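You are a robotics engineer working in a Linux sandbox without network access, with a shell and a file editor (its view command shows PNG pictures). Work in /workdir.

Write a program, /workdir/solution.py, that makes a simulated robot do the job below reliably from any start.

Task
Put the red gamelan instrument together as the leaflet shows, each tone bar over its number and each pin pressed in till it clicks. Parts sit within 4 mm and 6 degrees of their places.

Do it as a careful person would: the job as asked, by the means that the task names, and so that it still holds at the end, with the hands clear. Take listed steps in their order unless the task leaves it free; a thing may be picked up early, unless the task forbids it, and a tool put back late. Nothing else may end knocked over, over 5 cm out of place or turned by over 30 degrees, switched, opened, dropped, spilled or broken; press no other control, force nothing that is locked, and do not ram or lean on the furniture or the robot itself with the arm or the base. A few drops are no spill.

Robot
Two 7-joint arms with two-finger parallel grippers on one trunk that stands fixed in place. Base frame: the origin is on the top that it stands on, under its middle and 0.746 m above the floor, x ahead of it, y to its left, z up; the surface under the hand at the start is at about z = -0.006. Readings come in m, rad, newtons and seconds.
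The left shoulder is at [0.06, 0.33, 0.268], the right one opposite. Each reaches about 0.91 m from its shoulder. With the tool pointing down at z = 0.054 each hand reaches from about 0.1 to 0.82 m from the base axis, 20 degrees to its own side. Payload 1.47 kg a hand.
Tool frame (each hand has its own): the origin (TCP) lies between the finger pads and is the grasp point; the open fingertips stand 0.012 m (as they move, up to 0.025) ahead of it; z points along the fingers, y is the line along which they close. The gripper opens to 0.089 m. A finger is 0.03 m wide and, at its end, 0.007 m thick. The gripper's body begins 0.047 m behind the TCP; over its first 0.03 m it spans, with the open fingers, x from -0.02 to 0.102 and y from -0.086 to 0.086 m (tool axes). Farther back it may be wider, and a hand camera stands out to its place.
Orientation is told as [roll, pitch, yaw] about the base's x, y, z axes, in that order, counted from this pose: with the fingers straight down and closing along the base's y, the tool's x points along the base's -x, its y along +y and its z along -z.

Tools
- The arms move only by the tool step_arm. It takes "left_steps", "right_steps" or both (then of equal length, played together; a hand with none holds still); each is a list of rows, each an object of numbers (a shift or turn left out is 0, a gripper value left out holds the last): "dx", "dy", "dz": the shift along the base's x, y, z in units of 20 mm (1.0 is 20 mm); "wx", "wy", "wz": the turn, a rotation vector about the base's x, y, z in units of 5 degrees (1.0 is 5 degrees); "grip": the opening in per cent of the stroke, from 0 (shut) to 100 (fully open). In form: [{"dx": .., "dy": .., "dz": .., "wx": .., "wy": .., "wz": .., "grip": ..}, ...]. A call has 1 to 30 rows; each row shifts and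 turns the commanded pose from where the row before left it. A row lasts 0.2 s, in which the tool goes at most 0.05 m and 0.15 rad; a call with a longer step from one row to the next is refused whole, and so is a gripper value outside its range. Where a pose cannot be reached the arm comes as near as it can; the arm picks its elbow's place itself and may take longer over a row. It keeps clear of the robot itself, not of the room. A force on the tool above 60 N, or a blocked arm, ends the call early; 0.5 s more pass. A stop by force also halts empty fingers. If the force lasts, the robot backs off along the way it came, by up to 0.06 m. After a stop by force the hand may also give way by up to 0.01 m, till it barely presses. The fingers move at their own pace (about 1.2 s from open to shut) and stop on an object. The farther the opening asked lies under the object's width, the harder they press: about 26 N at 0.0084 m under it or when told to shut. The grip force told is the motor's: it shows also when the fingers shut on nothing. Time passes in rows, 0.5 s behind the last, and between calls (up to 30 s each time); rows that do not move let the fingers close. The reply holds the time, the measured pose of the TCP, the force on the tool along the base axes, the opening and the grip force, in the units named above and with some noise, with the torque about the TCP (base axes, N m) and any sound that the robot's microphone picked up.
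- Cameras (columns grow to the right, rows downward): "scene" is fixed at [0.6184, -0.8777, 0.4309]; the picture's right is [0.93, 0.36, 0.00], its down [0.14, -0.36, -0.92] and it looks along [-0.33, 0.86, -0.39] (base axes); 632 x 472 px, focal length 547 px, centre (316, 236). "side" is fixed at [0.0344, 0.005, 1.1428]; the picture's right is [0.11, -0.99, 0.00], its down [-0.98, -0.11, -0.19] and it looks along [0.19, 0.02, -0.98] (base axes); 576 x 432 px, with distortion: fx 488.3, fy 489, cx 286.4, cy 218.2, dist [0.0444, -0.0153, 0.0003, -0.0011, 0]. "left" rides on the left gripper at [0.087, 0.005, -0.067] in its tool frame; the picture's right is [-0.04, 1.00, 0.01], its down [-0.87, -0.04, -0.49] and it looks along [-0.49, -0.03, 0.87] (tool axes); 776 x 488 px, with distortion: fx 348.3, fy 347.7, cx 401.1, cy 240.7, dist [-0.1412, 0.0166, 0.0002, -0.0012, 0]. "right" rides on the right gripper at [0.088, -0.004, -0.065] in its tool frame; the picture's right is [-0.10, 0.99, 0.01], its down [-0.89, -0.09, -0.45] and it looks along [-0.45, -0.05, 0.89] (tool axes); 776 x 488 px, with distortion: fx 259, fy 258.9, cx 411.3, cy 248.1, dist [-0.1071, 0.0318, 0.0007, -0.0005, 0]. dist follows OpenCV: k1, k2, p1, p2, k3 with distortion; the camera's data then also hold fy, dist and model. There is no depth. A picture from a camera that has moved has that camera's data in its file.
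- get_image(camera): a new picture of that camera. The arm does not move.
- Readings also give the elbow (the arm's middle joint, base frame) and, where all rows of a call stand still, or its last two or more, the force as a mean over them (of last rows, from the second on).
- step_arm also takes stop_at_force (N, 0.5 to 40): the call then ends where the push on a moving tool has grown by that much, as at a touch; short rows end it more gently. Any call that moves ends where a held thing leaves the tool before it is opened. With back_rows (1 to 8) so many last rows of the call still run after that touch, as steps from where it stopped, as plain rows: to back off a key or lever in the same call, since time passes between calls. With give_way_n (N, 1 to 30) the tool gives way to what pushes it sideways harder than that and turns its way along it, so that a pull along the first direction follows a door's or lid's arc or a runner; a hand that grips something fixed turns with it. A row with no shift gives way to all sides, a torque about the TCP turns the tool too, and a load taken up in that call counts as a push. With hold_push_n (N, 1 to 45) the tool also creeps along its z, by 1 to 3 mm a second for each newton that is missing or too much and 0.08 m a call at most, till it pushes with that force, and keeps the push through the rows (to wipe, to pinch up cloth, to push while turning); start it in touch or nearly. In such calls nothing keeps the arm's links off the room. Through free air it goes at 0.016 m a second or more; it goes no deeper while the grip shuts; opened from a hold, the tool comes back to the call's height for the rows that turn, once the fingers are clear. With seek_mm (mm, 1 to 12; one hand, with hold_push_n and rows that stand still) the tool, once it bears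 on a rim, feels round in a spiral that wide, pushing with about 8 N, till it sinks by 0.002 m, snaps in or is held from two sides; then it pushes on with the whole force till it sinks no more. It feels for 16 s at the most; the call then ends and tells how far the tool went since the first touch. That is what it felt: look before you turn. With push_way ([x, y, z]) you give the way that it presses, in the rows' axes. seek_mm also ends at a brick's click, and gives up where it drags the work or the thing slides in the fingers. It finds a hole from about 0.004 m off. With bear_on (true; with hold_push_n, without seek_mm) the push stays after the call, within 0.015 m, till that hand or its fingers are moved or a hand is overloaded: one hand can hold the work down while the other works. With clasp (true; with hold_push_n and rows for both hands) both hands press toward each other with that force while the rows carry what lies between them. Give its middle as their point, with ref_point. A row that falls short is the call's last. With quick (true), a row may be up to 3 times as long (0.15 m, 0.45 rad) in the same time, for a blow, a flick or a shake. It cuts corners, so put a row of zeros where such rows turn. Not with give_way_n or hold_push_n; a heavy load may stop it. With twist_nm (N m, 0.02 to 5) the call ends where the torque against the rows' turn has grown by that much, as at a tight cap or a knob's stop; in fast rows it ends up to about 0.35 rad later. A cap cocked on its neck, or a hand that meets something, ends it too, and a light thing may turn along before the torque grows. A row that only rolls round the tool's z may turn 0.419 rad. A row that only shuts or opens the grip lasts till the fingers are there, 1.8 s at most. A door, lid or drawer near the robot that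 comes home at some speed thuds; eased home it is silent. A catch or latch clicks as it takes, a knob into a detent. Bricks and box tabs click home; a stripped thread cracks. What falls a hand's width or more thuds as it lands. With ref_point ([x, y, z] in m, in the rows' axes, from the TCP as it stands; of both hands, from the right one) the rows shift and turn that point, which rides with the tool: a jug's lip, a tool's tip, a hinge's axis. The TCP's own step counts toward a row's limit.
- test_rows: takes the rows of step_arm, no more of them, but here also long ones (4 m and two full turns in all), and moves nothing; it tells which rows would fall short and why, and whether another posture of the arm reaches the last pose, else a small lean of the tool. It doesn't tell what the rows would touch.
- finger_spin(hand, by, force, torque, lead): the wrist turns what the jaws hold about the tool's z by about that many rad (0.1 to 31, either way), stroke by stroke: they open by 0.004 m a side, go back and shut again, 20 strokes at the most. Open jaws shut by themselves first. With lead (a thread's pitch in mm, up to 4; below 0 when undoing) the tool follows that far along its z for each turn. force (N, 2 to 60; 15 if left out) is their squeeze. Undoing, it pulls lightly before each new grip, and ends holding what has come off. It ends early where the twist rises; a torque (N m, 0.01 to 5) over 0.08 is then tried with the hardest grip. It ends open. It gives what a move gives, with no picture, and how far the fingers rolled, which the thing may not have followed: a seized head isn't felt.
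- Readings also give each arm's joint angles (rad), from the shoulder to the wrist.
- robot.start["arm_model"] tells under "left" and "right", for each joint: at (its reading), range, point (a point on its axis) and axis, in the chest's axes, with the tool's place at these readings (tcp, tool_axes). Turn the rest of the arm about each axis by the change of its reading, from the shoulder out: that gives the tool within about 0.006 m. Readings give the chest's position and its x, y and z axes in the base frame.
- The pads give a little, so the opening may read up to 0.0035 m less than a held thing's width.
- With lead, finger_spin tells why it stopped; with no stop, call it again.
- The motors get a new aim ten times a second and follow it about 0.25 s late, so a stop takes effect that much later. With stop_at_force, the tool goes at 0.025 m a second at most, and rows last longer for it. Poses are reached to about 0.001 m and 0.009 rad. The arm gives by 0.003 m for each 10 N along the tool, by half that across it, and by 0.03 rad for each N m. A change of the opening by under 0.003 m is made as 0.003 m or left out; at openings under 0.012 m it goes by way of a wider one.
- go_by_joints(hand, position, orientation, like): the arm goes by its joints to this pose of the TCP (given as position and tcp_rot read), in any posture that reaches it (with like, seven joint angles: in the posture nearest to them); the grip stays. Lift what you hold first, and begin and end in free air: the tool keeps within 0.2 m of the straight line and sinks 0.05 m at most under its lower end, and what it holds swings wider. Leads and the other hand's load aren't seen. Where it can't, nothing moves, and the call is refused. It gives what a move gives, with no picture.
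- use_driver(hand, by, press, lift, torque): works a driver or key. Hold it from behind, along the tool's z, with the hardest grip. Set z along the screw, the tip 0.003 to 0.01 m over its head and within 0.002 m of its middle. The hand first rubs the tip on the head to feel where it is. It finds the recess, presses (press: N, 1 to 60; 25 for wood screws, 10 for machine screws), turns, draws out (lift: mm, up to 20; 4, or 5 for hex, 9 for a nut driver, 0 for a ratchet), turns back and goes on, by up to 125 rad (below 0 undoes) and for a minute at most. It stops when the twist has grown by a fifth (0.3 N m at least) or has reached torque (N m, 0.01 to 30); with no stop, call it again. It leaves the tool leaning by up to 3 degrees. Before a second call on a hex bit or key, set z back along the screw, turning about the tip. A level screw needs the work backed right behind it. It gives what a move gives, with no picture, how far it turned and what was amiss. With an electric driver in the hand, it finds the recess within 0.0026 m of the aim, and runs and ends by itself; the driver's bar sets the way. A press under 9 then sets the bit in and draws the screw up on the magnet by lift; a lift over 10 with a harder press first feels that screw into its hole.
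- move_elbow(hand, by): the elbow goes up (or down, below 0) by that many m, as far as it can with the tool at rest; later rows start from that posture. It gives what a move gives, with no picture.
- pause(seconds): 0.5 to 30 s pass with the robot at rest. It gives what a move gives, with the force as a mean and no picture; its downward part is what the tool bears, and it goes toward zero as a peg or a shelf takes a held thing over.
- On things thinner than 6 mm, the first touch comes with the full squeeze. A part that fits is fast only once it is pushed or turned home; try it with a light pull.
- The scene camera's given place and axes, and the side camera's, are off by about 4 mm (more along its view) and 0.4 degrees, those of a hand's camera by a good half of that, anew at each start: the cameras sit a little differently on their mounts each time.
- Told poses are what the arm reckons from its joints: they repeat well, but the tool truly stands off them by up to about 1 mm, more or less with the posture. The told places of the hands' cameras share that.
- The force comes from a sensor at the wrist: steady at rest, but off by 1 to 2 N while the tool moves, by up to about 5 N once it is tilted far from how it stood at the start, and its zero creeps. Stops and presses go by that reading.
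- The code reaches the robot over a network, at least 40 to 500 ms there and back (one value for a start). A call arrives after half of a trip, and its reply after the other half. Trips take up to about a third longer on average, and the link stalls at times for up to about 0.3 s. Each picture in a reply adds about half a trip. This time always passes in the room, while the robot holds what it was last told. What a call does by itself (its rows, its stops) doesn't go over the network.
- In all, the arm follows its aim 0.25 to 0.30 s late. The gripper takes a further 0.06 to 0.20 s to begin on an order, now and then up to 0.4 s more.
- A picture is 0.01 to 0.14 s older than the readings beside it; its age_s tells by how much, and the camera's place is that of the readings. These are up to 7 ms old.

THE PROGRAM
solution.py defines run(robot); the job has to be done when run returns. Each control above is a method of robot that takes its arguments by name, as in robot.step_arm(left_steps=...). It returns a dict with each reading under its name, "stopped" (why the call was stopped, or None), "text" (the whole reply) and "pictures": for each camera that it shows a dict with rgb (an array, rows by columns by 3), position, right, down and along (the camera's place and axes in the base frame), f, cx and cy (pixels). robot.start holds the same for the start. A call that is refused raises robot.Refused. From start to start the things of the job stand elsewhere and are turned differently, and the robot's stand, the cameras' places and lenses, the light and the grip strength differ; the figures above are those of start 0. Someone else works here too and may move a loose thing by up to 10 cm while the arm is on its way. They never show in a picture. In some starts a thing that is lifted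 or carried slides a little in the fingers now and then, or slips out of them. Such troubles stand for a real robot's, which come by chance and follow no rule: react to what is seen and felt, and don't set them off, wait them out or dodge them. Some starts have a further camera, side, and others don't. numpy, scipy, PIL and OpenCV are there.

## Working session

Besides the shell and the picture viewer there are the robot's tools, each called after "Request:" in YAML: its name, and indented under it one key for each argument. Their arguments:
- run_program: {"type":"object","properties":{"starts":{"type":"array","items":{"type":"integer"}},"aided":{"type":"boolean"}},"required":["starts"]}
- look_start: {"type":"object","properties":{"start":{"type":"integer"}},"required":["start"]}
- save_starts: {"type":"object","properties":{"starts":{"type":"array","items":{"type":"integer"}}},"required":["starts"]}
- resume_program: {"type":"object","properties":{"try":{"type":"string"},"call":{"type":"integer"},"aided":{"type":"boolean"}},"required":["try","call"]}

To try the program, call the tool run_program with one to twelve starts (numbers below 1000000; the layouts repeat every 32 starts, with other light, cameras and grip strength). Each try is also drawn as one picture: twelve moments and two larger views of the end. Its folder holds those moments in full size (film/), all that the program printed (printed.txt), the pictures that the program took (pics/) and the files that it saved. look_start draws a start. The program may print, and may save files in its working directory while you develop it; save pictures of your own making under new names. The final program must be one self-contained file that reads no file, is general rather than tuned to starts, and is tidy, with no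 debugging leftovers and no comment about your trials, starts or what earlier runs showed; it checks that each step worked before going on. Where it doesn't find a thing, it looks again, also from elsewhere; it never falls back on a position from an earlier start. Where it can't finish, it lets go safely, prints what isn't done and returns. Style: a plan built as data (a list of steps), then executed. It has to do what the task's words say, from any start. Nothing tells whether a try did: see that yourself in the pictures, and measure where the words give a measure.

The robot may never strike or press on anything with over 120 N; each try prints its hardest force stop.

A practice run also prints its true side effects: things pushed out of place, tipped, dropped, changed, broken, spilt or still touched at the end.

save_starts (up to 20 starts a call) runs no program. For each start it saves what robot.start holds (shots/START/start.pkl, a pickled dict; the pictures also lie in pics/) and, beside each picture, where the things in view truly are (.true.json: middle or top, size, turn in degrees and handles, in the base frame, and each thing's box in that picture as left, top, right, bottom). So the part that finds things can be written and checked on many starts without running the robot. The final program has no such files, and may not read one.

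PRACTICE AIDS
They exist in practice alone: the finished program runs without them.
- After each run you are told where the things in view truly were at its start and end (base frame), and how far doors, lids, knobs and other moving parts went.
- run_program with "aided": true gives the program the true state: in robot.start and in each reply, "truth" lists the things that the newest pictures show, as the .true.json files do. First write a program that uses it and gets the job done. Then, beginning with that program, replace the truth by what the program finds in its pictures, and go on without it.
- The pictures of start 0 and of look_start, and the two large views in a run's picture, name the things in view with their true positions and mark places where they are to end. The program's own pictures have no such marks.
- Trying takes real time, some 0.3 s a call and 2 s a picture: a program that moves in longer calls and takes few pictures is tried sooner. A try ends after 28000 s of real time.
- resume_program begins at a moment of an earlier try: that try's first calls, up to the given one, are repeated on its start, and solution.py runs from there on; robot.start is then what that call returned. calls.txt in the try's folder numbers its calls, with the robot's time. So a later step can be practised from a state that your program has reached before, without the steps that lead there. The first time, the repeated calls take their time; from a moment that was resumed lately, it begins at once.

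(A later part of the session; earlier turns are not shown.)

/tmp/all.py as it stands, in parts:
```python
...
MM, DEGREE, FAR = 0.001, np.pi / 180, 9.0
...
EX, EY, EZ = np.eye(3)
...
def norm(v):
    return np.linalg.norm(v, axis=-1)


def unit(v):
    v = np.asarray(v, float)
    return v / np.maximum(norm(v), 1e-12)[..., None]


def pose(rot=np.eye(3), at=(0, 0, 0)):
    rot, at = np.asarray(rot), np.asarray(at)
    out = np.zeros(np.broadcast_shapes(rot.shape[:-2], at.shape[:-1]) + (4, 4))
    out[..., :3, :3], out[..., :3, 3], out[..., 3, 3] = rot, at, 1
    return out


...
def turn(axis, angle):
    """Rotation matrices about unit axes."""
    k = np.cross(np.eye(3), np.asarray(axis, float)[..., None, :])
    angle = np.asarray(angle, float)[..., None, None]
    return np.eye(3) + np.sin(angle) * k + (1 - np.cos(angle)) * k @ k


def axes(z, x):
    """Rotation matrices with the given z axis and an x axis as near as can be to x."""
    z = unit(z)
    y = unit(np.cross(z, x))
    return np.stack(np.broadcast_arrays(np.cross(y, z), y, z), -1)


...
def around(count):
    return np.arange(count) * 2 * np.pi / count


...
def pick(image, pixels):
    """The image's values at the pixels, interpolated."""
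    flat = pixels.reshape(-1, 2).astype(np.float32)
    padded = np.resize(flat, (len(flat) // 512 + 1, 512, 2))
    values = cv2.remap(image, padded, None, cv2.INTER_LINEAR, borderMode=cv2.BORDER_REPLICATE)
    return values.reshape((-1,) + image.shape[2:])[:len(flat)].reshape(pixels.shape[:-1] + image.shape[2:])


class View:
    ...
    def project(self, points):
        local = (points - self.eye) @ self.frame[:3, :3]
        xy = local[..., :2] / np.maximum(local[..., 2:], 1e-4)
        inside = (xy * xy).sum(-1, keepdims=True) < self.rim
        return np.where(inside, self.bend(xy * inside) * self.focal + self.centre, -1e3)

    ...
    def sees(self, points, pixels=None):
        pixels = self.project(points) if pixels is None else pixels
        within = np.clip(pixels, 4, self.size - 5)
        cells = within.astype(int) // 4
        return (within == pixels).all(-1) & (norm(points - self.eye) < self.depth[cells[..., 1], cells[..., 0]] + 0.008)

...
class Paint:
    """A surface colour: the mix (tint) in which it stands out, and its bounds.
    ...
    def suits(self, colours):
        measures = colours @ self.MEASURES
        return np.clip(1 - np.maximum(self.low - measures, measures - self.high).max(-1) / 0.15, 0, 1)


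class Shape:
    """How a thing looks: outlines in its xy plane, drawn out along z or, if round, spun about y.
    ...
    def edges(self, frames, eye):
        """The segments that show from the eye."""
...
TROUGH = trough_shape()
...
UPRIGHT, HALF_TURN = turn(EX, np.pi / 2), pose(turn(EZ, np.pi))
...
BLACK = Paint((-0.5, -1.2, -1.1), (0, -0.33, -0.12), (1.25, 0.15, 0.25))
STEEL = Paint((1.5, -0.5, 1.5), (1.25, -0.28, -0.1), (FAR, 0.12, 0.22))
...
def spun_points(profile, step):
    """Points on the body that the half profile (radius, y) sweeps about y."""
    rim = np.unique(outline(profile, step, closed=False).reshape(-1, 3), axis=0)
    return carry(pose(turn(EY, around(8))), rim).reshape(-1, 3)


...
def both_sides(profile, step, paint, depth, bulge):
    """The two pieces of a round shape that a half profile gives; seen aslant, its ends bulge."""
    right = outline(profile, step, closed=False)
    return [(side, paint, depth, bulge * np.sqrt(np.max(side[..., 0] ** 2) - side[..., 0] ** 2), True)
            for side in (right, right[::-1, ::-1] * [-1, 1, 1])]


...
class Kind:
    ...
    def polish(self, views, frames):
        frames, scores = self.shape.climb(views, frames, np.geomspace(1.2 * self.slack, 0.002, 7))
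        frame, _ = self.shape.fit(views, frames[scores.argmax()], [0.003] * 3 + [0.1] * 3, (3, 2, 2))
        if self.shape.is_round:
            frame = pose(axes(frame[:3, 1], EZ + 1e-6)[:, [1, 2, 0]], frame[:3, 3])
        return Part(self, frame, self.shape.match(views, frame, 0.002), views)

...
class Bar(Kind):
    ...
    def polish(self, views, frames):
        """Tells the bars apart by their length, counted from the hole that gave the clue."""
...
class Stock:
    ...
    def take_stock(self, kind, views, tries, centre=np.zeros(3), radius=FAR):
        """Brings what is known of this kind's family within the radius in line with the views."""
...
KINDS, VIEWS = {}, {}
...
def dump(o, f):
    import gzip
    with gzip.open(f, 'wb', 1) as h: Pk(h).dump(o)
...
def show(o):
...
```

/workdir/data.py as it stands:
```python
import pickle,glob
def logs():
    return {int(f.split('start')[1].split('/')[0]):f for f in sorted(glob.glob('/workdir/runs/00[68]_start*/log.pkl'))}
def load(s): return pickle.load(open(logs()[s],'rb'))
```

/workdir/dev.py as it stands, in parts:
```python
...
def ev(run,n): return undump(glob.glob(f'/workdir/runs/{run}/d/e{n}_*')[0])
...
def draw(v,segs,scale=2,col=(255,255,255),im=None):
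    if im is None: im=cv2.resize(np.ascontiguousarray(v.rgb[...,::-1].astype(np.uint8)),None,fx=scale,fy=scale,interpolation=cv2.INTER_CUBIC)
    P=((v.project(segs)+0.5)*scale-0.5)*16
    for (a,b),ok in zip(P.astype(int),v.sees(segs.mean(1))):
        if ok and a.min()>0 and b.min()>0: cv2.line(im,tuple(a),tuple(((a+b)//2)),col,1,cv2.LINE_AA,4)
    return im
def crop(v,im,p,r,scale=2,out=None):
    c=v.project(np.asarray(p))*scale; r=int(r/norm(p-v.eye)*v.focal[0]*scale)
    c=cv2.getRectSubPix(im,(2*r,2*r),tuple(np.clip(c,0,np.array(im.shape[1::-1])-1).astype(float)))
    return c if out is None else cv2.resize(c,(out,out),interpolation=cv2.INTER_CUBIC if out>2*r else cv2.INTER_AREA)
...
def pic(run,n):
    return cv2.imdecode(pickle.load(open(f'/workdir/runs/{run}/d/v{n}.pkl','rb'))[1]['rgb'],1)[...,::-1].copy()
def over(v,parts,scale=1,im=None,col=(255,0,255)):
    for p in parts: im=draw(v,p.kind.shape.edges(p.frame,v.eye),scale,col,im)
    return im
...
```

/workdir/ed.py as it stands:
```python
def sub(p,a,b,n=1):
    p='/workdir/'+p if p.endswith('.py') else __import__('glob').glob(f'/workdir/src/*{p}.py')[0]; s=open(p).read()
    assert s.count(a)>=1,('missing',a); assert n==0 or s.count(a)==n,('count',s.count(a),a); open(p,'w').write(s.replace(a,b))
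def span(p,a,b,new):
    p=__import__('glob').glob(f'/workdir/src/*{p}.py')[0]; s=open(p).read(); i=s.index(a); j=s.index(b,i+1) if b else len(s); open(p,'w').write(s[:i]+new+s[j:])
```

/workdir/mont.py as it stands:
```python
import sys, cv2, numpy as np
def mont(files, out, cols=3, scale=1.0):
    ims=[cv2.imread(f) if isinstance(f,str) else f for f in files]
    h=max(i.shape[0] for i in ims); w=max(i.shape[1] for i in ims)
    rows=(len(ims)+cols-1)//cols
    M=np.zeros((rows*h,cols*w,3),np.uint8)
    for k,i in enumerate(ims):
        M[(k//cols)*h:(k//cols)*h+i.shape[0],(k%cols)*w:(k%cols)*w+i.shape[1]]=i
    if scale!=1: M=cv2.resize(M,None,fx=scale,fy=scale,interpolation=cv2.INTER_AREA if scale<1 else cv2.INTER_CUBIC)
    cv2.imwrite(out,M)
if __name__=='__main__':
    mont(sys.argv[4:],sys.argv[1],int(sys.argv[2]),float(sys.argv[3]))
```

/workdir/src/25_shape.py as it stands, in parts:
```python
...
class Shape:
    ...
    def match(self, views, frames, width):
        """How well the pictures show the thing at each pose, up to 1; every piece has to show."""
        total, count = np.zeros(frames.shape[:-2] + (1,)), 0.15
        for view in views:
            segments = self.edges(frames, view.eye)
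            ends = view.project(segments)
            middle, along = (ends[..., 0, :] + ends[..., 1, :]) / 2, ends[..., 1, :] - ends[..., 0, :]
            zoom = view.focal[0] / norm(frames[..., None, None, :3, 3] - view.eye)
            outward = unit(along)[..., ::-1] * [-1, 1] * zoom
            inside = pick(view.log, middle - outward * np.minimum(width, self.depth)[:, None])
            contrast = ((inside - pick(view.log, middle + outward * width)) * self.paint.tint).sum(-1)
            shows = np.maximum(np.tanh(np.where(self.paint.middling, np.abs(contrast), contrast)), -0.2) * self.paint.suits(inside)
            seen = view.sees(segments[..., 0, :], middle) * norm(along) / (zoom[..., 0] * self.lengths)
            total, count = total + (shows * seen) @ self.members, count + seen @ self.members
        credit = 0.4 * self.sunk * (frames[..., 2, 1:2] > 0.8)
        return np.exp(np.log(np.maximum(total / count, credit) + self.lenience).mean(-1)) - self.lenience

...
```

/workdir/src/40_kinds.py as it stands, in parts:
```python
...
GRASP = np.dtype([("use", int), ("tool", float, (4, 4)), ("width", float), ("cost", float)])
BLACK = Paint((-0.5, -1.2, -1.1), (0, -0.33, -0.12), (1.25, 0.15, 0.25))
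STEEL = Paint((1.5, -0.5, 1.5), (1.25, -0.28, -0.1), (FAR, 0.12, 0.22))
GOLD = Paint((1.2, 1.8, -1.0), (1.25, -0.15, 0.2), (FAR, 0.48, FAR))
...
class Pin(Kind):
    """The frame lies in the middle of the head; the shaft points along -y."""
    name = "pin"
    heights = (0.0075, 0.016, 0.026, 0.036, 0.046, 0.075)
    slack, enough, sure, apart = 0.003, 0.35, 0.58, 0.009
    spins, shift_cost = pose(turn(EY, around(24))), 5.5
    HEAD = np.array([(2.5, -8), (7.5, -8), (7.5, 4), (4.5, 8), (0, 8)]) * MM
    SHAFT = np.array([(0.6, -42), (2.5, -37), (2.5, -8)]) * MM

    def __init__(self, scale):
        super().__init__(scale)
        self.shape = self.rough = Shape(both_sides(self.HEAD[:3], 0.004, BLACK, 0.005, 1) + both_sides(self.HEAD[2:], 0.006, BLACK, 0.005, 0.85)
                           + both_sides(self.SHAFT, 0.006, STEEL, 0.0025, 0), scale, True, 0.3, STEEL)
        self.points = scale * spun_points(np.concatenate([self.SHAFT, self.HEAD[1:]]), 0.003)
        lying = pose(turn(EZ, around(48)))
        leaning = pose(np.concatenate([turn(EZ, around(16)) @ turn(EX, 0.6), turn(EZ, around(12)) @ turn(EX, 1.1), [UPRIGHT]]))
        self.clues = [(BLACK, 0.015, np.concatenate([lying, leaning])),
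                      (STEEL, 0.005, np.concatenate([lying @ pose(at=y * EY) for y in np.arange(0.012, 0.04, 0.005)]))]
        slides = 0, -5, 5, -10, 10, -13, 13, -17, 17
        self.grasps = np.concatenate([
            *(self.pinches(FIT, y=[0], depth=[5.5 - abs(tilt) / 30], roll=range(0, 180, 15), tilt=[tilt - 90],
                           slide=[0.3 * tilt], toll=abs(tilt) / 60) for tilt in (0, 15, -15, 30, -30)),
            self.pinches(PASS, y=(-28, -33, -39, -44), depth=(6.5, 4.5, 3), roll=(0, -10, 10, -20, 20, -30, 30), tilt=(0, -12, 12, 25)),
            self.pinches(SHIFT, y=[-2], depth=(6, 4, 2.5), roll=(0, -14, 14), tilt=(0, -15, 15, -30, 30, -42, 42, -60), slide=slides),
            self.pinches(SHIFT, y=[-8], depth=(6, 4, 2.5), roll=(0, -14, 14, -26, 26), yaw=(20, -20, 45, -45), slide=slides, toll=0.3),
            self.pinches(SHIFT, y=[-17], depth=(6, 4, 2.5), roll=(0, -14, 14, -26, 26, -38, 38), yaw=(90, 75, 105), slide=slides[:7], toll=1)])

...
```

View /workdir/v/a.png

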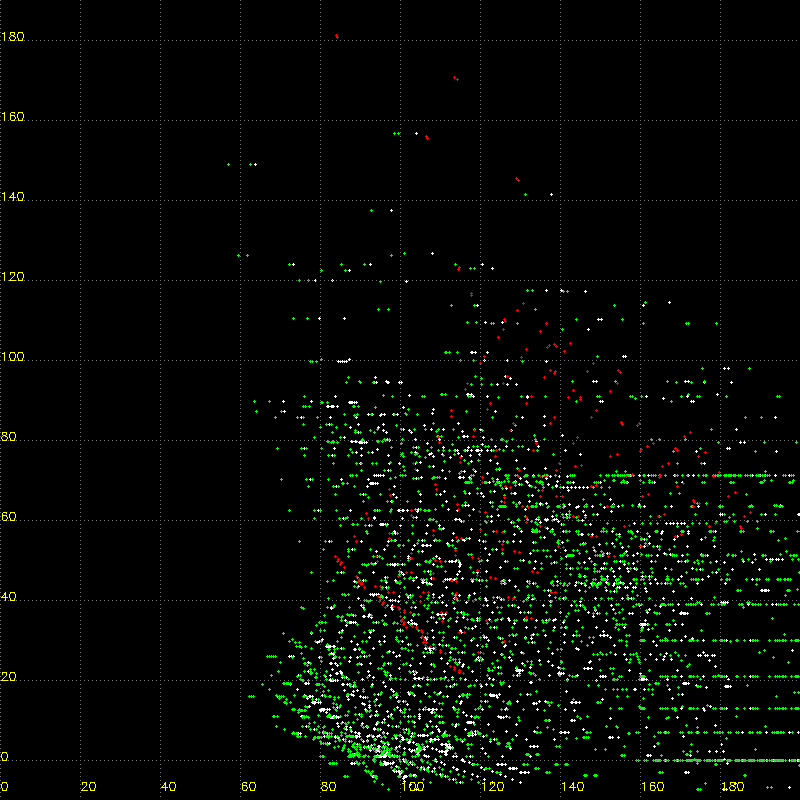

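```bash
cd /workdir && cat > /tmp/a.py <<'E'
from dev import *
ims=[]
for r,e in (('018_start0',173),('018_start0',226),('018_start12',189),('018_start0',125),('018_start24',148)):
    c=ev(r,e); part=c['args'][0]; print(show(part),part.frame[:3,1],[(t['centre'],t['tilt']) for t in c['truth'] if norm(t['centre']-part.centre)<.03])
    for v in (list(part.views)*2)[:3]: ims.append(crop(v,over(v,[part],4),part.centre,0.045,4,260))
import re
for l in open('runs/018_start0/log.txt'):
    m=re.search(r'take_stock e(\d+) pin 0.07',l)
    if m and int(m.group(1))>128:
        c=ev('018_start0',m.group(1)); p=np.array([.394,.093,.069])
        if norm((c['args'][3]-p)[:2])<0.05:
            print(l[:200]); ims+=[crop(v,draw(v,TROUGH.segments[:1],4),p,0.045,4,260) for v in c['args'][1]]; break
mont(ims,'v/a.png',6)
E
./py /tmp/a.py
```

```text
<pin [111.269  73.632  17.033] 0.55> [ 0.604  0.075 -0.793] [([0.098, 0.076, 0.021], 162)]
<pin [ 140.536 -100.353   18.011] 0.49> [ 0.545  0.262 -0.796] [([0.128, -0.106, 0.021], 160)]
<pin [ 457.34  -153.914   20.925] 0.56> [0.24  0.135 0.961] []
<pin [419.625  46.61   13.061] 0.79> [ 0.534  0.54  -0.65 ] [([0.416, 0.051, 0.002], 90)]
<pin [450.87  123.868  20.65 ] 0.58> [-0.  0.  1.] []
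[702 1386s] take_stock e137 pin 0.07 -> <pin [401.3 114.3  18.2] 0.38> <pin [398.7  81.3  17.3] 0.37> (1.1s)
```

View /workdir/v/a.png

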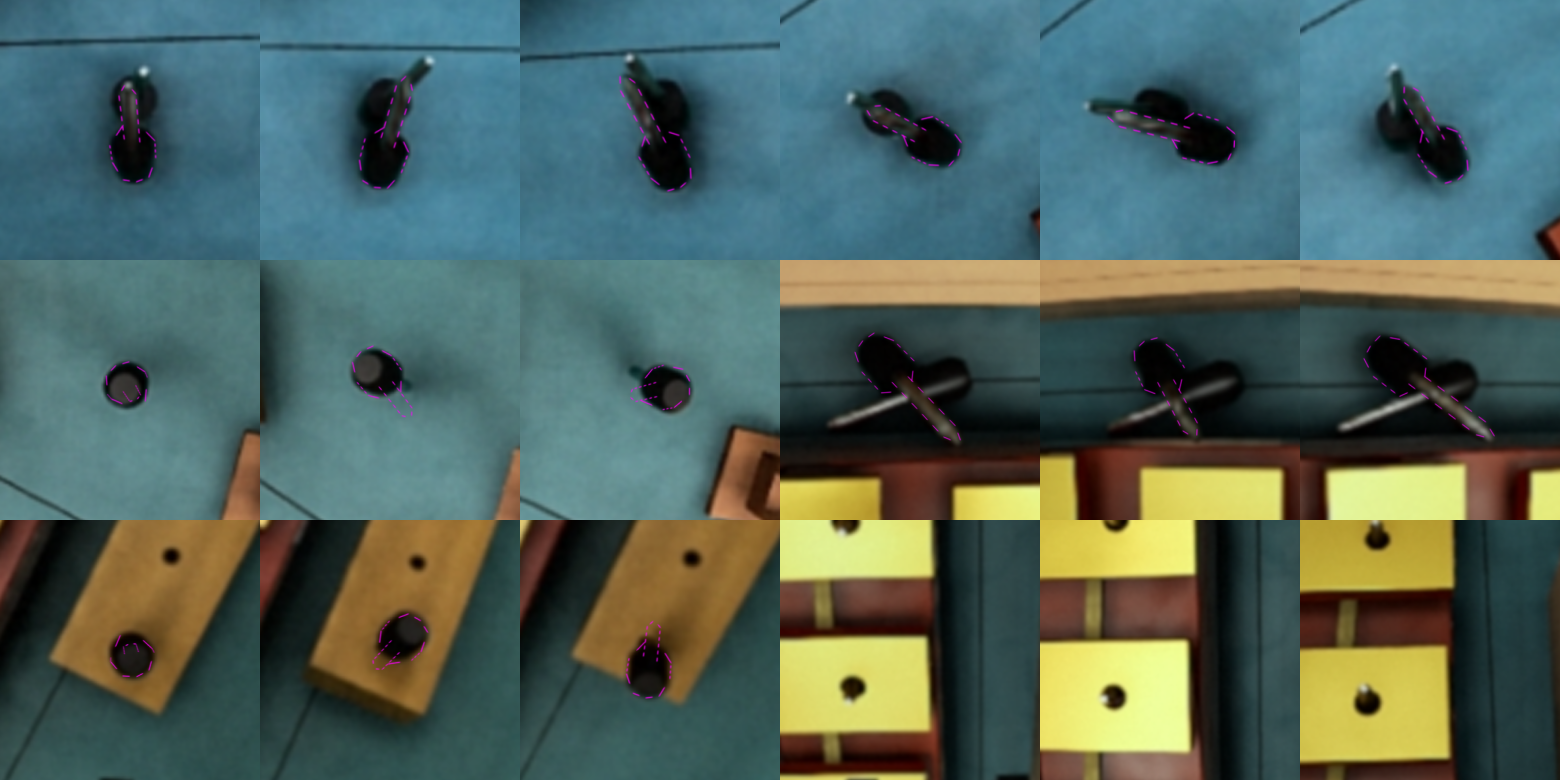

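```bash
cd /workdir && cat > /tmp/a.py <<'E'
from dev import *
ims=[]
import re
for l in open('runs/018_start0/log.txt'):
    m=re.search(r'take_stock e(\d+) pin 0.07',l)
    if m and int(m.group(1))>230 and len(ims)<9:
        c=ev('018_start0',m.group(1)); p=np.array([.394,.093,.069])
        if norm((c['args'][3]-p)[:2])<0.05:
            print(l[:200]); ims+=[crop(v,draw(v,TROUGH.segments[:1],4),p,0.045,4,260) for v in c['args'][1]]
        for k in list(VIEWS):
            if int(k.split('/v')[-1][:-4])>60: del VIEWS[k]
ims.append(cv2.resize(pic('018_start0',1440)[150:400,280:530,::-1],(260,260)))
mont(ims,'v/a.png',6)
E
./py /tmp/a.py;  ./lg 018_start0 1428 1441 130
```

```text
[1463 2619s] take_stock e231 pin 0.07 -> <pin [406.7 147.5  61.6] 0.39> <pin [405.  189.7  25.6] 0.38> (1.4s)

[1737 3060s] take_stock e256 pin 0.07 -> <pin [411.3  53.6  33.6] 0.44> <pin [400.5  67.9  22.3] 0.38> (1.9s)

[1758 3099s] take_stock e262 pin 0.07 -> <pin [409.9 -10.9  31.5] 0.47> <pin [411.5  50.8  30.7] 0.45> (1.5s)

[1428 2554s] r st [0. 0. 30.] sf=40 p [140.5 -99.9 73.3] F [-0.4 -0.9 1. ] w 5.3
[1429 2556s] r st [0. 0. 130.6] p [140.2 -100.5 204. ] F [0.1 -1. 1.6] w 5.3
[1429 2556s] >> hand_over e228 right
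[1430 2563s] r go p [386.9 61.2 208.4] F [1. -0.6 0.3] w 5.3
[1431 2565s] l go p [370.9 158.8 250.6] F [0. -1.3 1.2] w 27.9
[1432 2566s] l st [3.9 -17.1 -10. ] p [375.5 141.7 240.8] F [-0.4 -1.3 1.3] w 27.9
[1433 2569s] l st [2.9 -25.3 -16. ] sf=4.0 p [378.3 118. 225.4] F [-0.6 -0.8 1.5] w 27.9 TOUCH
[1434 2570s] l st [0 0 0] p [378.2 118.6 226.6] F [-1.3 -0.1 2.4] w 15.5
[1435 2571s] r st [0 0 0] p [387.4 59.4 206.9] F [1.2 -0.7 -0.2] w 16.1
[1436 2574s] r st [8.3 -40.6 27.9] sf=20 p [396. 18.4 234.3] F [1.5 -0.1 -0.4] w 16.1
[1436 2574s] >> insert e229 left press in the pin of tone bar 6
[1437 2577s] r go p [215.9 -485.6 559.7] F [0.2 -0.3 0.9] w 16.1
[1438 2580s] l go p [287.2 -108.9 219.9] F [-1.5 -0.4 0.9] w 15.5
[1439 2585s] l st [0.5 -0.5 -69.5] sf=6.0 p [288. -109.4 150.1] F [-1.6 -0.9 1. ] w 15.5
[1440 2585s] follow_trough -> [-1. -0.3 0.5 0. 0. -0.1] (0.0s)
[1440 2585s] seen_near -> [0.3 0.6 -0. -0. 0. 0.2] (0.1s)
[1441 2587s] l st [-0.3 0.6 -12.2] sf=4.0 p [286.7 -108.5 137.8] F [-1.2 -0.8 1.4] w 15.5
```

View /workdir/v/a.png

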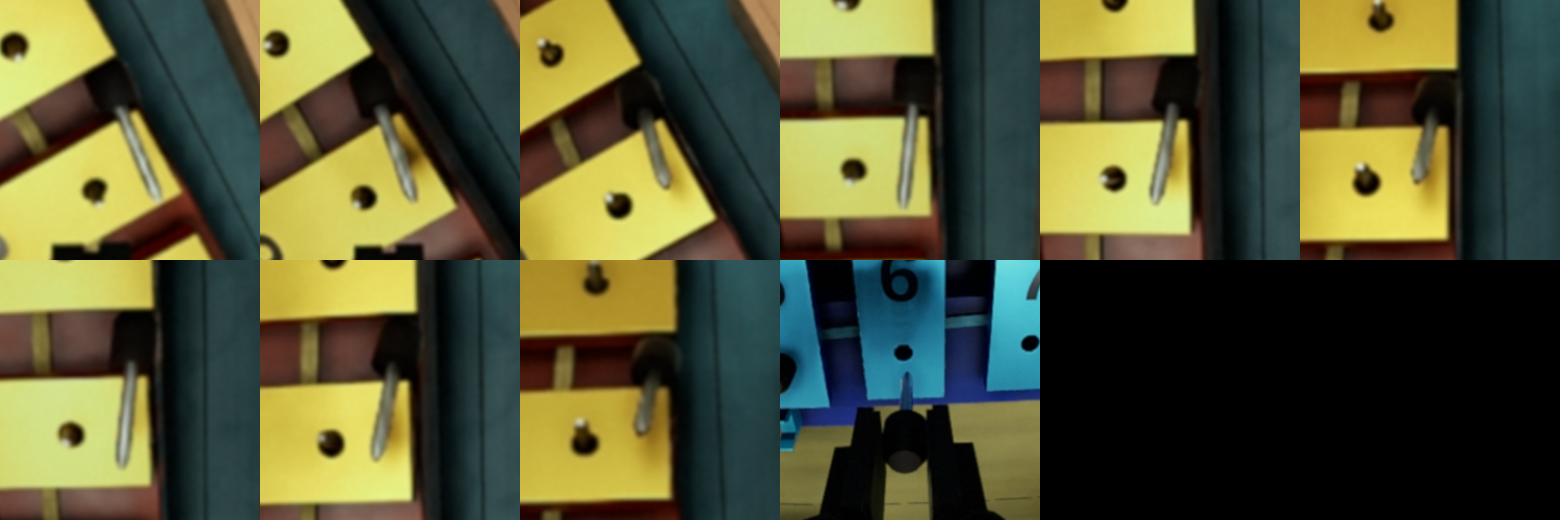

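```bash
cd /workdir && cat > exp/pinset.py <<'E'
# re-run close pin looks; pinset.py part(0/1) out
from dev import *
runs=[['018_start0','015_start15','018_start14'],['018_start12','018_start24','015_start30','015_start0']][int(sys.argv[1])]
import re; out=[]; t0=time.time()
for r in runs:
    es=[int(m.group(1)) for l in open(f'runs/{r}/log.txt') if (m:=re.search(r'take_stock e(\d+) pin 0.07',l))]
    es=[e for e in es if e<{'018_start0':265,'018_start12':190}.get(r,999)]
    for e in es:
        if r=='018_start0' and 128<e and e not in(172,225,231,256,262) and e%3: continue
        c=ev(r,e); st=c['job'].stock; f=st.take_stock(*c['args'])
        out.append((r,e,[(p.centre,p.score,p.frame[:3,1]) for p in f]))
        for k in list(VIEWS):
            if int(k.split('/v')[-1][:-4])>45 or r not in k: del VIEWS[k]
pickle.dump(out,open(f'/tmp/pins_{sys.argv[2]}{sys.argv[1]}.pkl','wb')); print(len(out),time.time()-t0)
E
cat > exp/pincmp.py <<'E'
import pickle,sys,numpy as np
np.set_printoptions(precision=2,suppress=True,linewidth=200)
L=lambda n:sum((pickle.load(open(f'/tmp/pins_{n}{k}.pkl','rb')) for k in(0,1)),[])
base=L('a'); true={}
for r,e,f in base: true.setdefault(r,[]).extend(c for c,s,_ in f if s>0.68)
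sp={'018_start0':[(394,93,69),(111,73,17),(98,76,21),(140,-100,18),(128,-106,21)],'018_start12':[(460,-152,23),(262,128,75)],'018_start24':[(451,124,21)]}
for n in sys.argv[1:]:
    T,Gh,S=[],[],{}
    for r,e,f in L(n):
        for c,s,ax in f:
            d=[np.linalg.norm(c*1e3-p) for p in sp.get(r,[])]
            if d and min(d)<9: S.setdefault(sp[r][np.argmin(d)],[]).append(f'{s:.2f}/{min(d):.0f}mm/{ax[2]:.2f}')
            elif np.linalg.norm(true[r]-c,axis=1).min()<.004: T.append(s)
            else: Gh.append((round(float(s),2),r[-7:],e,(c*1e3).astype(int).tolist(),round(float(ax[2]),1)))
    print(n,'true',len(T),np.sort(T)[:8],np.median(T).round(2),'ghosts',len(Gh),sum(g[0]>.45 for g in Gh),sorted(Gh)[::-1][:5])
    for k,v in S.items(): print('   ',k,*v)
E
(./py exp/pinset.py 0 a & ./py exp/pinset.py 1 a; wait); python3 exp/pincmp.py a
```

```text
65 103.26708579063416
121 237.3396351337433
a true 100 [0.41 0.42 0.44 0.74 0.75 0.77 0.79 0.79] 0.92 ghosts 258 99 [(0.66, 'start15', 115, [427, 169, 2], -0.0), (0.58, 'start24', 162, [409, 146, 20], 1.0), (0.57, 'start24', 163, [411, 125, 20], 1.0), (0.55, 'start24', 130, [408, 183, 19], 0.9), (0.55, 'start12', 186, [372, 92, 23], 1.0)]
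    (111, 73, 17) 0.55/1mm/-0.79
    (140, -100, 18) 0.49/1mm/-0.79 0.47/1mm/-0.79 0.49/1mm/-0.80
    (460, -152, 23) 0.54/1mm/1.00 0.51/6mm/0.93 0.55/4mm/0.96 0.56/4mm/0.96
    (451, 124, 21) 0.50/1mm/1.00 0.48/1mm/1.00 0.58/3mm/1.00 0.51/2mm/1.00 0.57/0mm/1.00 0.52/2mm/1.00 0.57/1mm/1.00 0.52/2mm/1.00 0.58/0mm/1.00 0.55/1mm/1.00 0.56/1mm/1.00 0.57/1mm/1.00 0.51/1mm/1.00 0.58/0mm/1.00
```

```bash
cd /workdir && cat > /tmp/e.py <<'E'
from ed import *
sub('kinds','HEAD = np.array([(2.5, -8), (7.5, -8), (7.5, 4), (4.5, 8), (0, 8)]) * MM','HEAD = np.array([(2.5, -8), (6, -8), (7.5, -8), (7.5, 4), (6.6, 5.2), (4.5, 8), (0, 8)]) * MM')
span('kinds','        self.shape = self.rough = Shape(both_sides(self.HEAD[:3]','        self.points = scale * spun_points(np.concatenate([self.SHAFT','''        pieces = [*both_sides(self.HEAD[:4], 0.004, BLACK, 0.005, 1.06), *both_sides(self.HEAD[3:], 0.006, BLACK, 0.005, 0.95),
                  *both_sides(self.SHAFT, 0.006, STEEL, 0.0025, 0)]
        self.shape = self.rough = Shape(pieces, scale, True, 0.3, STEEL)
''')
sub('kinds','STEEL = Paint((1.5, -0.5, 1.5)','STEEL = Paint((2.0, -1.7, 2.2)')
sub('kinds','heights = (0.0075, 0.016, 0.026, 0.036, 0.046, 0.075)','heights = (0.0075, 0.018, 0.03, 0.042, 0.063, 0.075, 0.095)')
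sub('kinds','leaning = pose(np.concatenate([turn(EZ, around(16)) @ turn(EX, 0.6), turn(EZ, around(12)) @ turn(EX, 1.1), [UPRIGHT]]))',
 'leaning = [pose(turn(EZ, around(count)) @ turn(EX, slope * DEGREE)) for count, slope in ((24, -40), (16, 35), (12, 65), (1, 90), (1, -90))]')
sub('kinds','np.concatenate([lying, leaning])','np.concatenate([lying, *leaning])')
sub('shape','''        credit = 0.4 * self.sunk * (frames[..., 2, 1:2] > 0.8)
        return np.exp(np.log(np.maximum(total / count, credit) + self.lenience).mean(-1)) - self.lenience''','''        shares = np.maximum(total / count, 0 * self.sunk)
        credit = 0.6 * self.sunk * (frames[..., 2, 1:2] > 0.8) * shares[..., ~self.sunk].mean(-1, keepdims=True) ** 3
        return np.exp(np.log(np.maximum(shares, credit) + self.lenience).mean(-1)) - self.lenience''')
E
PYTHONPATH=. python3 /tmp/e.py; (./py exp/pinset.py 0 b & sleep 1; ./py exp/pinset.py 1 b; wait); python3 exp/pincmp.py b
```

```text
65 111.61826682090759
121 255.40274047851562
b true 97 [0.74 0.74 0.77 0.77 0.79 0.79 0.81 0.81] 0.91 ghosts 122 12 [(0.65, 'start15', 115, [427, 169, 2], -0.0), (0.54, '_start0', 124, [419, 52, 30], 0.2), (0.5, 'start24', 139, [402, 202, 17], 1.0), (0.5, 'start24', 130, [406, 119, 19], 1.0), (0.5, '_start0', 219, [754, 263, 20], 0.9)]
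    (111, 73, 17) 0.41/1mm/-0.81 0.44/1mm/-0.81
    (140, -100, 18) 0.42/1mm/-0.82 0.44/1mm/-0.80 0.48/1mm/-0.82
    (460, -152, 23) 0.50/1mm/1.00 0.52/1mm/1.00 0.48/1mm/1.00 0.58/1mm/1.00
```

```bash
cd /workdir && cat > exp/pinhard.py <<'E'
from dev import *
np.set_printoptions(precision=2); ims=[]
def pieces(sh,v,f,width=0.002):
    seg=sh.edges(f,v.eye); ends=v.project(seg); mid=ends.mean(1); al=ends[:,1]-ends[:,0]; zoom=v.focal[0]/norm(f[:3,3]-v.eye); o=unit(al)[:,::-1]*[-1,1]*zoom
    ins=pick(v.log,mid-o*np.minimum(width,sh.depth)[:,None]); con=((ins-pick(v.log,mid+o*width))*sh.paint.tint).sum(-1)
    return np.tanh(con)@sh.members,sh.paint.suits(ins)@sh.members,v.sees(seg[:,0])@sh.members,((ins@Paint.MEASURES).T@sh.members)[:,[0,2,4]].T.ravel()
for r,e,c0,ax in (('018_start24',147,(451,124,21),(0,0,1)),('018_start12',188,(460,-152,23),(0,0,1)),('018_start0',231,(394,93,69),(0.1,.85,-.5)),('018_start12',96,(262,128,75),(.3,0,1)),('018_start0',172,(111,73,17),(.6,.07,-.8))):
    c=ev(r,e); kind,views=c['args'][:2]; ax=unit(ax); f=pose(axes(ax,EX+.1*EY)[:,[1,2,0]],np.array(c0)*MM+ax*0.017*kind.scale)
    p=kind.polish(views,np.array([f]*6)); print(r,show(p),p.frame[:3,1])
    for v in views: print('    ',*pieces(kind.shape,v,p.frame)); ims.append(crop(v,over(v,[p],6),p.centre,0.033,6,260))
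mont(ims,'v/a.png',6)
E
grep -B1 'choose e148' runs/018_start24/log.txt | cut -c1-100; ./py exp/pinhard.py
```

```text
[707 1318s] take_stock e147 pin 0.07 -> <pin [450.9 123.9  20.7] 0.58> <pin [406.2 175.5  20.7] 0.50
[707 1318s] choose e148 <pin [450.9 123.9  20.7] 0.58> -> Way(7.1 right use 0 c 0.5 w 14 o 26) (1.1s
018_start24 <pin [450.4  122.63  21.34] 0.27> [0.02 0.09 1.  ]
     [ 1.    1.    0.99  0.99 -0.78 -0.32] [0.   0.   1.   0.81 0.   0.  ] [1. 1. 1. 1. 1. 1.] [0.97 0.36 0.28 1.14 0.02 0.14 1.12 0.3  0.43]
     [1.   1.   0.99 1.   0.68 0.96] [0.76 0.11 1.   0.61 0.88 0.88] [1. 1. 1. 1. 1. 1.] [1.1  0.13 0.24 1.16 0.06 0.19 1.23 0.04 0.09]
     [ 0.98  1.    0.99  0.98 -0.42 -0.49] [0.01 0.15 0.89 0.78 0.   0.  ] [1. 1. 1. 1. 1. 1.] [1.09 0.28 0.5  1.22 0.11 0.21 1.28 0.27 0.58]
018_start12 <pin [ 459.28 -159.89   22.42] 0.34> [0.09 0.51 0.86]
     [0.96 1.   1.   1.   0.06 0.87] [0.48 1.   0.98 1.   1.   1.  ] [1. 1. 1. 1. 1. 1.] [ 1.32  0.    0.05  0.98 -0.26  0.08  1.37  0.03  0.05]
     [ 0.78  0.83  1.    0.98  0.   -0.26] [0.62 0.23 0.91 0.62 0.48 0.48] [1. 1. 1. 1. 1. 1.] [ 1.12 -0.28  0.04  1.06 -0.29  0.03  1.5  -0.33 -0.  ]
     [ 0.98  0.78  0.97  0.95  0.14 -0.31] [0.6  0.47 0.54 0.06 0.33 0.39] [1. 1. 1. 1. 1. 1.] [ 1.09 -0.35  0.05  1.29 -0.14  0.05  1.54 -0.38 -0.  ]
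018_start0 <pin [394.47  92.98  70.42] 0.37> [ 0.07  0.9  -0.44]
     [0.47 0.8  0.96 1.   0.38 0.31] [1.   0.22 1.   0.78 0.15 0.83] [1.   0.8  1.   0.67 1.   1.  ] [1.15 0.08 0.09 0.99 0.11 0.07 1.63 0.09 0.37]
     [0.87 1.   0.96 1.   0.46 0.23] [0.79 0.18 1.   0.77 0.45 0.83] [1. 1. 1. 1. 1. 1.] [0.95 0.16 0.14 0.92 0.09 0.12 1.55 0.12 0.33]
     [ 0.34  0.94  0.2   0.45  0.16 -0.11] [0.8  0.63 0.72 0.   0.17 0.84] [0.8 1.  1.  1.  1.  1. ] [1.03 0.11 0.21 1.1  0.12 0.25 1.52 0.13 0.4 ]
018_start12 <pin [269.9  126.3   69.82] 0.15> [-0.04 -0.09  1.  ]
     [ 0.99  0.9   0.98  0.98  0.16 -0.62] [0.8  0.   0.   0.19 0.   0.  ] [1.   1.   1.   1.   0.5  0.67] [1.01 0.12 0.21 1.2  0.19 0.53 1.31 0.27 0.76]
     [0.91 1.   1.   1.   0.28 0.45] [0.85 0.06 0.02 0.14 0.   0.  ] [1.   1.   1.   1.   0.5  0.83] [1.05 0.1  0.25 1.12 0.22 0.43 1.06 0.02 0.13]
     [ 0.96  0.98  1.    1.   -0.57  0.15] [0.   0.79 0.13 0.29 0.   0.  ] [1.   1.   1.   1.   0.5  0.67] [1.13 0.18 0.58 1.08 0.18 0.55 1.12 0.22 0.55]
018_start0 <pin [111.2   73.6   17.09] 0.45> [ 0.6   0.07 -0.8 ]
     [ 1.    0.72  1.    1.   -0.46  0.97] [0.82 0.99 0.8  0.51 0.86 0.87] [1. 1. 1. 1. 1. 1.] [ 1.01 -0.26 -0.04  0.97 -0.35  0.02  1.36 -0.02  0.05]
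     [1.   0.99 1.   1.   0.57 0.94] [0.93 1.   0.03 0.   0.82 0.94] [1. 1. 1. 1. 1. 1.] [ 0.95 -0.21 -0.08  1.   -0.53  0.03  1.26  0.08  0.11]
     [ 0.67  1.    1.    1.    0.67 -0.31] [0.83 0.85 0.14 0.05 0.98 0.99] [1. 1. 1. 1. 1. 1.] [ 0.95 -0.25 -0.02  1.01 -0.55 -0.    1.33 -0.1   0.11]
```

View /workdir/v/a.png

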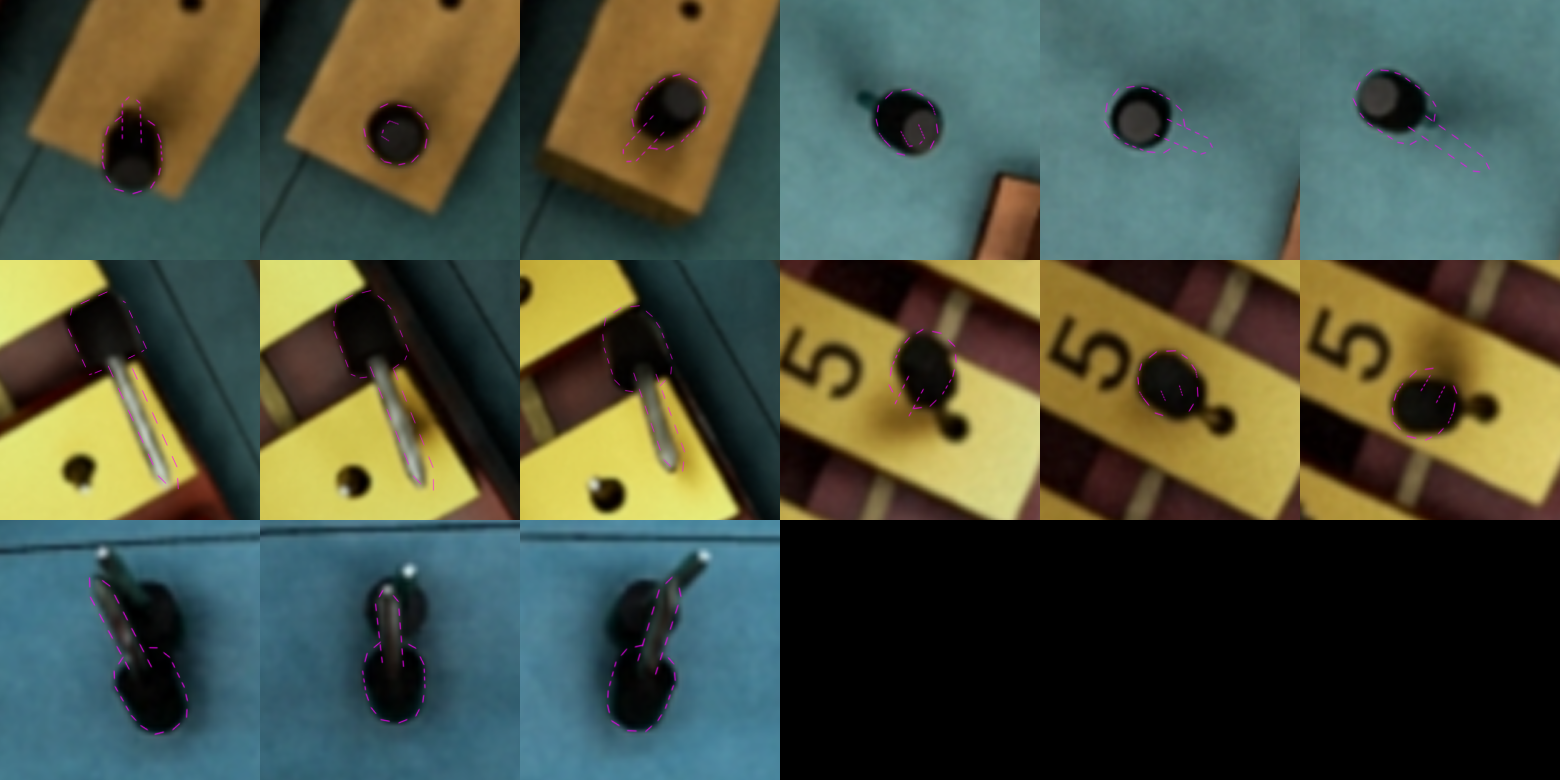

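```bash
cd /workdir && cat > /tmp/e.py <<'E'
from ed import *
span('kinds','        pieces = [*both_sides(self.HEAD[:4]','                  *both_sides(self.SHAFT','''        dark = 0.9 * self.HEAD
        pieces = [*both_sides(dark[:4], 0.004, BLACK, 0.005, 1.06), *both_sides(dark[3:], 0.006, BLACK, 0.005, 0.95),
''')
sub('kinds','(0, -0.33, -0.12), (1.25, 0.15, 0.25))','(0, -0.33, -0.12), (1.25, 0.17, 0.3))')
sub('kinds','(1.25, -0.28, -0.1), (FAR, 0.12, 0.22))','(1.25, -0.28, -0.1), (FAR, 0.12, 0.32))')
E
PYTHONPATH=. python3 /tmp/e.py; ./py exp/pinhard.py | grep -v '^  '; (./py exp/pinset.py 0 b & sleep 1; ./py exp/pinset.py 1 b; wait); python3 exp/pincmp.py b
```

```text
018_start24 <pin [450.22 121.77  23.79] 0.56> [0.02 0.18 0.98]
018_start12 <pin [ 458.67 -155.28   19.5 ] 0.43> [0.16 0.27 0.95]
018_start0 <pin [394.21  93.64  72.04] 0.52> [ 0.05  0.85 -0.52]
018_start12 <pin [262.99 126.65  70.68] 0.33> [ 0.37 -0.1   0.92]
018_start0 <pin [111.    73.63  17.89] 0.57> [ 0.64  0.07 -0.77]
65 123.15791511535645
121 267.33649349212646
b true 98 [0.53 0.74 0.74 0.75 0.76 0.76 0.77 0.78] 0.91 ghosts 160 28 [(0.81, 'start15', 115, [427, 169, 2], -0.0), (0.55, 'start30', 69, [490, 269, 13], 0.8), (0.54, '_start0', 104, [418, 50, 30], 0.4), (0.53, '_start0', 124, [418, 51, 29], 0.5), (0.52, 'start12', 179, [717, 702, 22], 1.0)]
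    (111, 73, 17) 0.48/3mm/-0.63 0.57/1mm/-0.77
    (140, -100, 18) 0.54/1mm/-0.79 0.49/1mm/-0.78 0.53/1mm/-0.80
    (128, -106, 21) 0.43/7mm/-0.99
    (460, -152, 23) 0.45/1mm/1.00 0.45/3mm/0.98 0.48/1mm/1.00
    (451, 124, 21) 0.43/1mm/1.00 0.56/3mm/1.00 0.52/2mm/1.00 0.54/3mm/1.00 0.50/4mm/1.00 0.59/1mm/1.00 0.56/4mm/0.99 0.61/2mm/1.00 0.57/3mm/1.00 0.55/5mm/0.98 0.62/4mm/0.99 0.53/3mm/1.00 0.51/3mm/1.00
```

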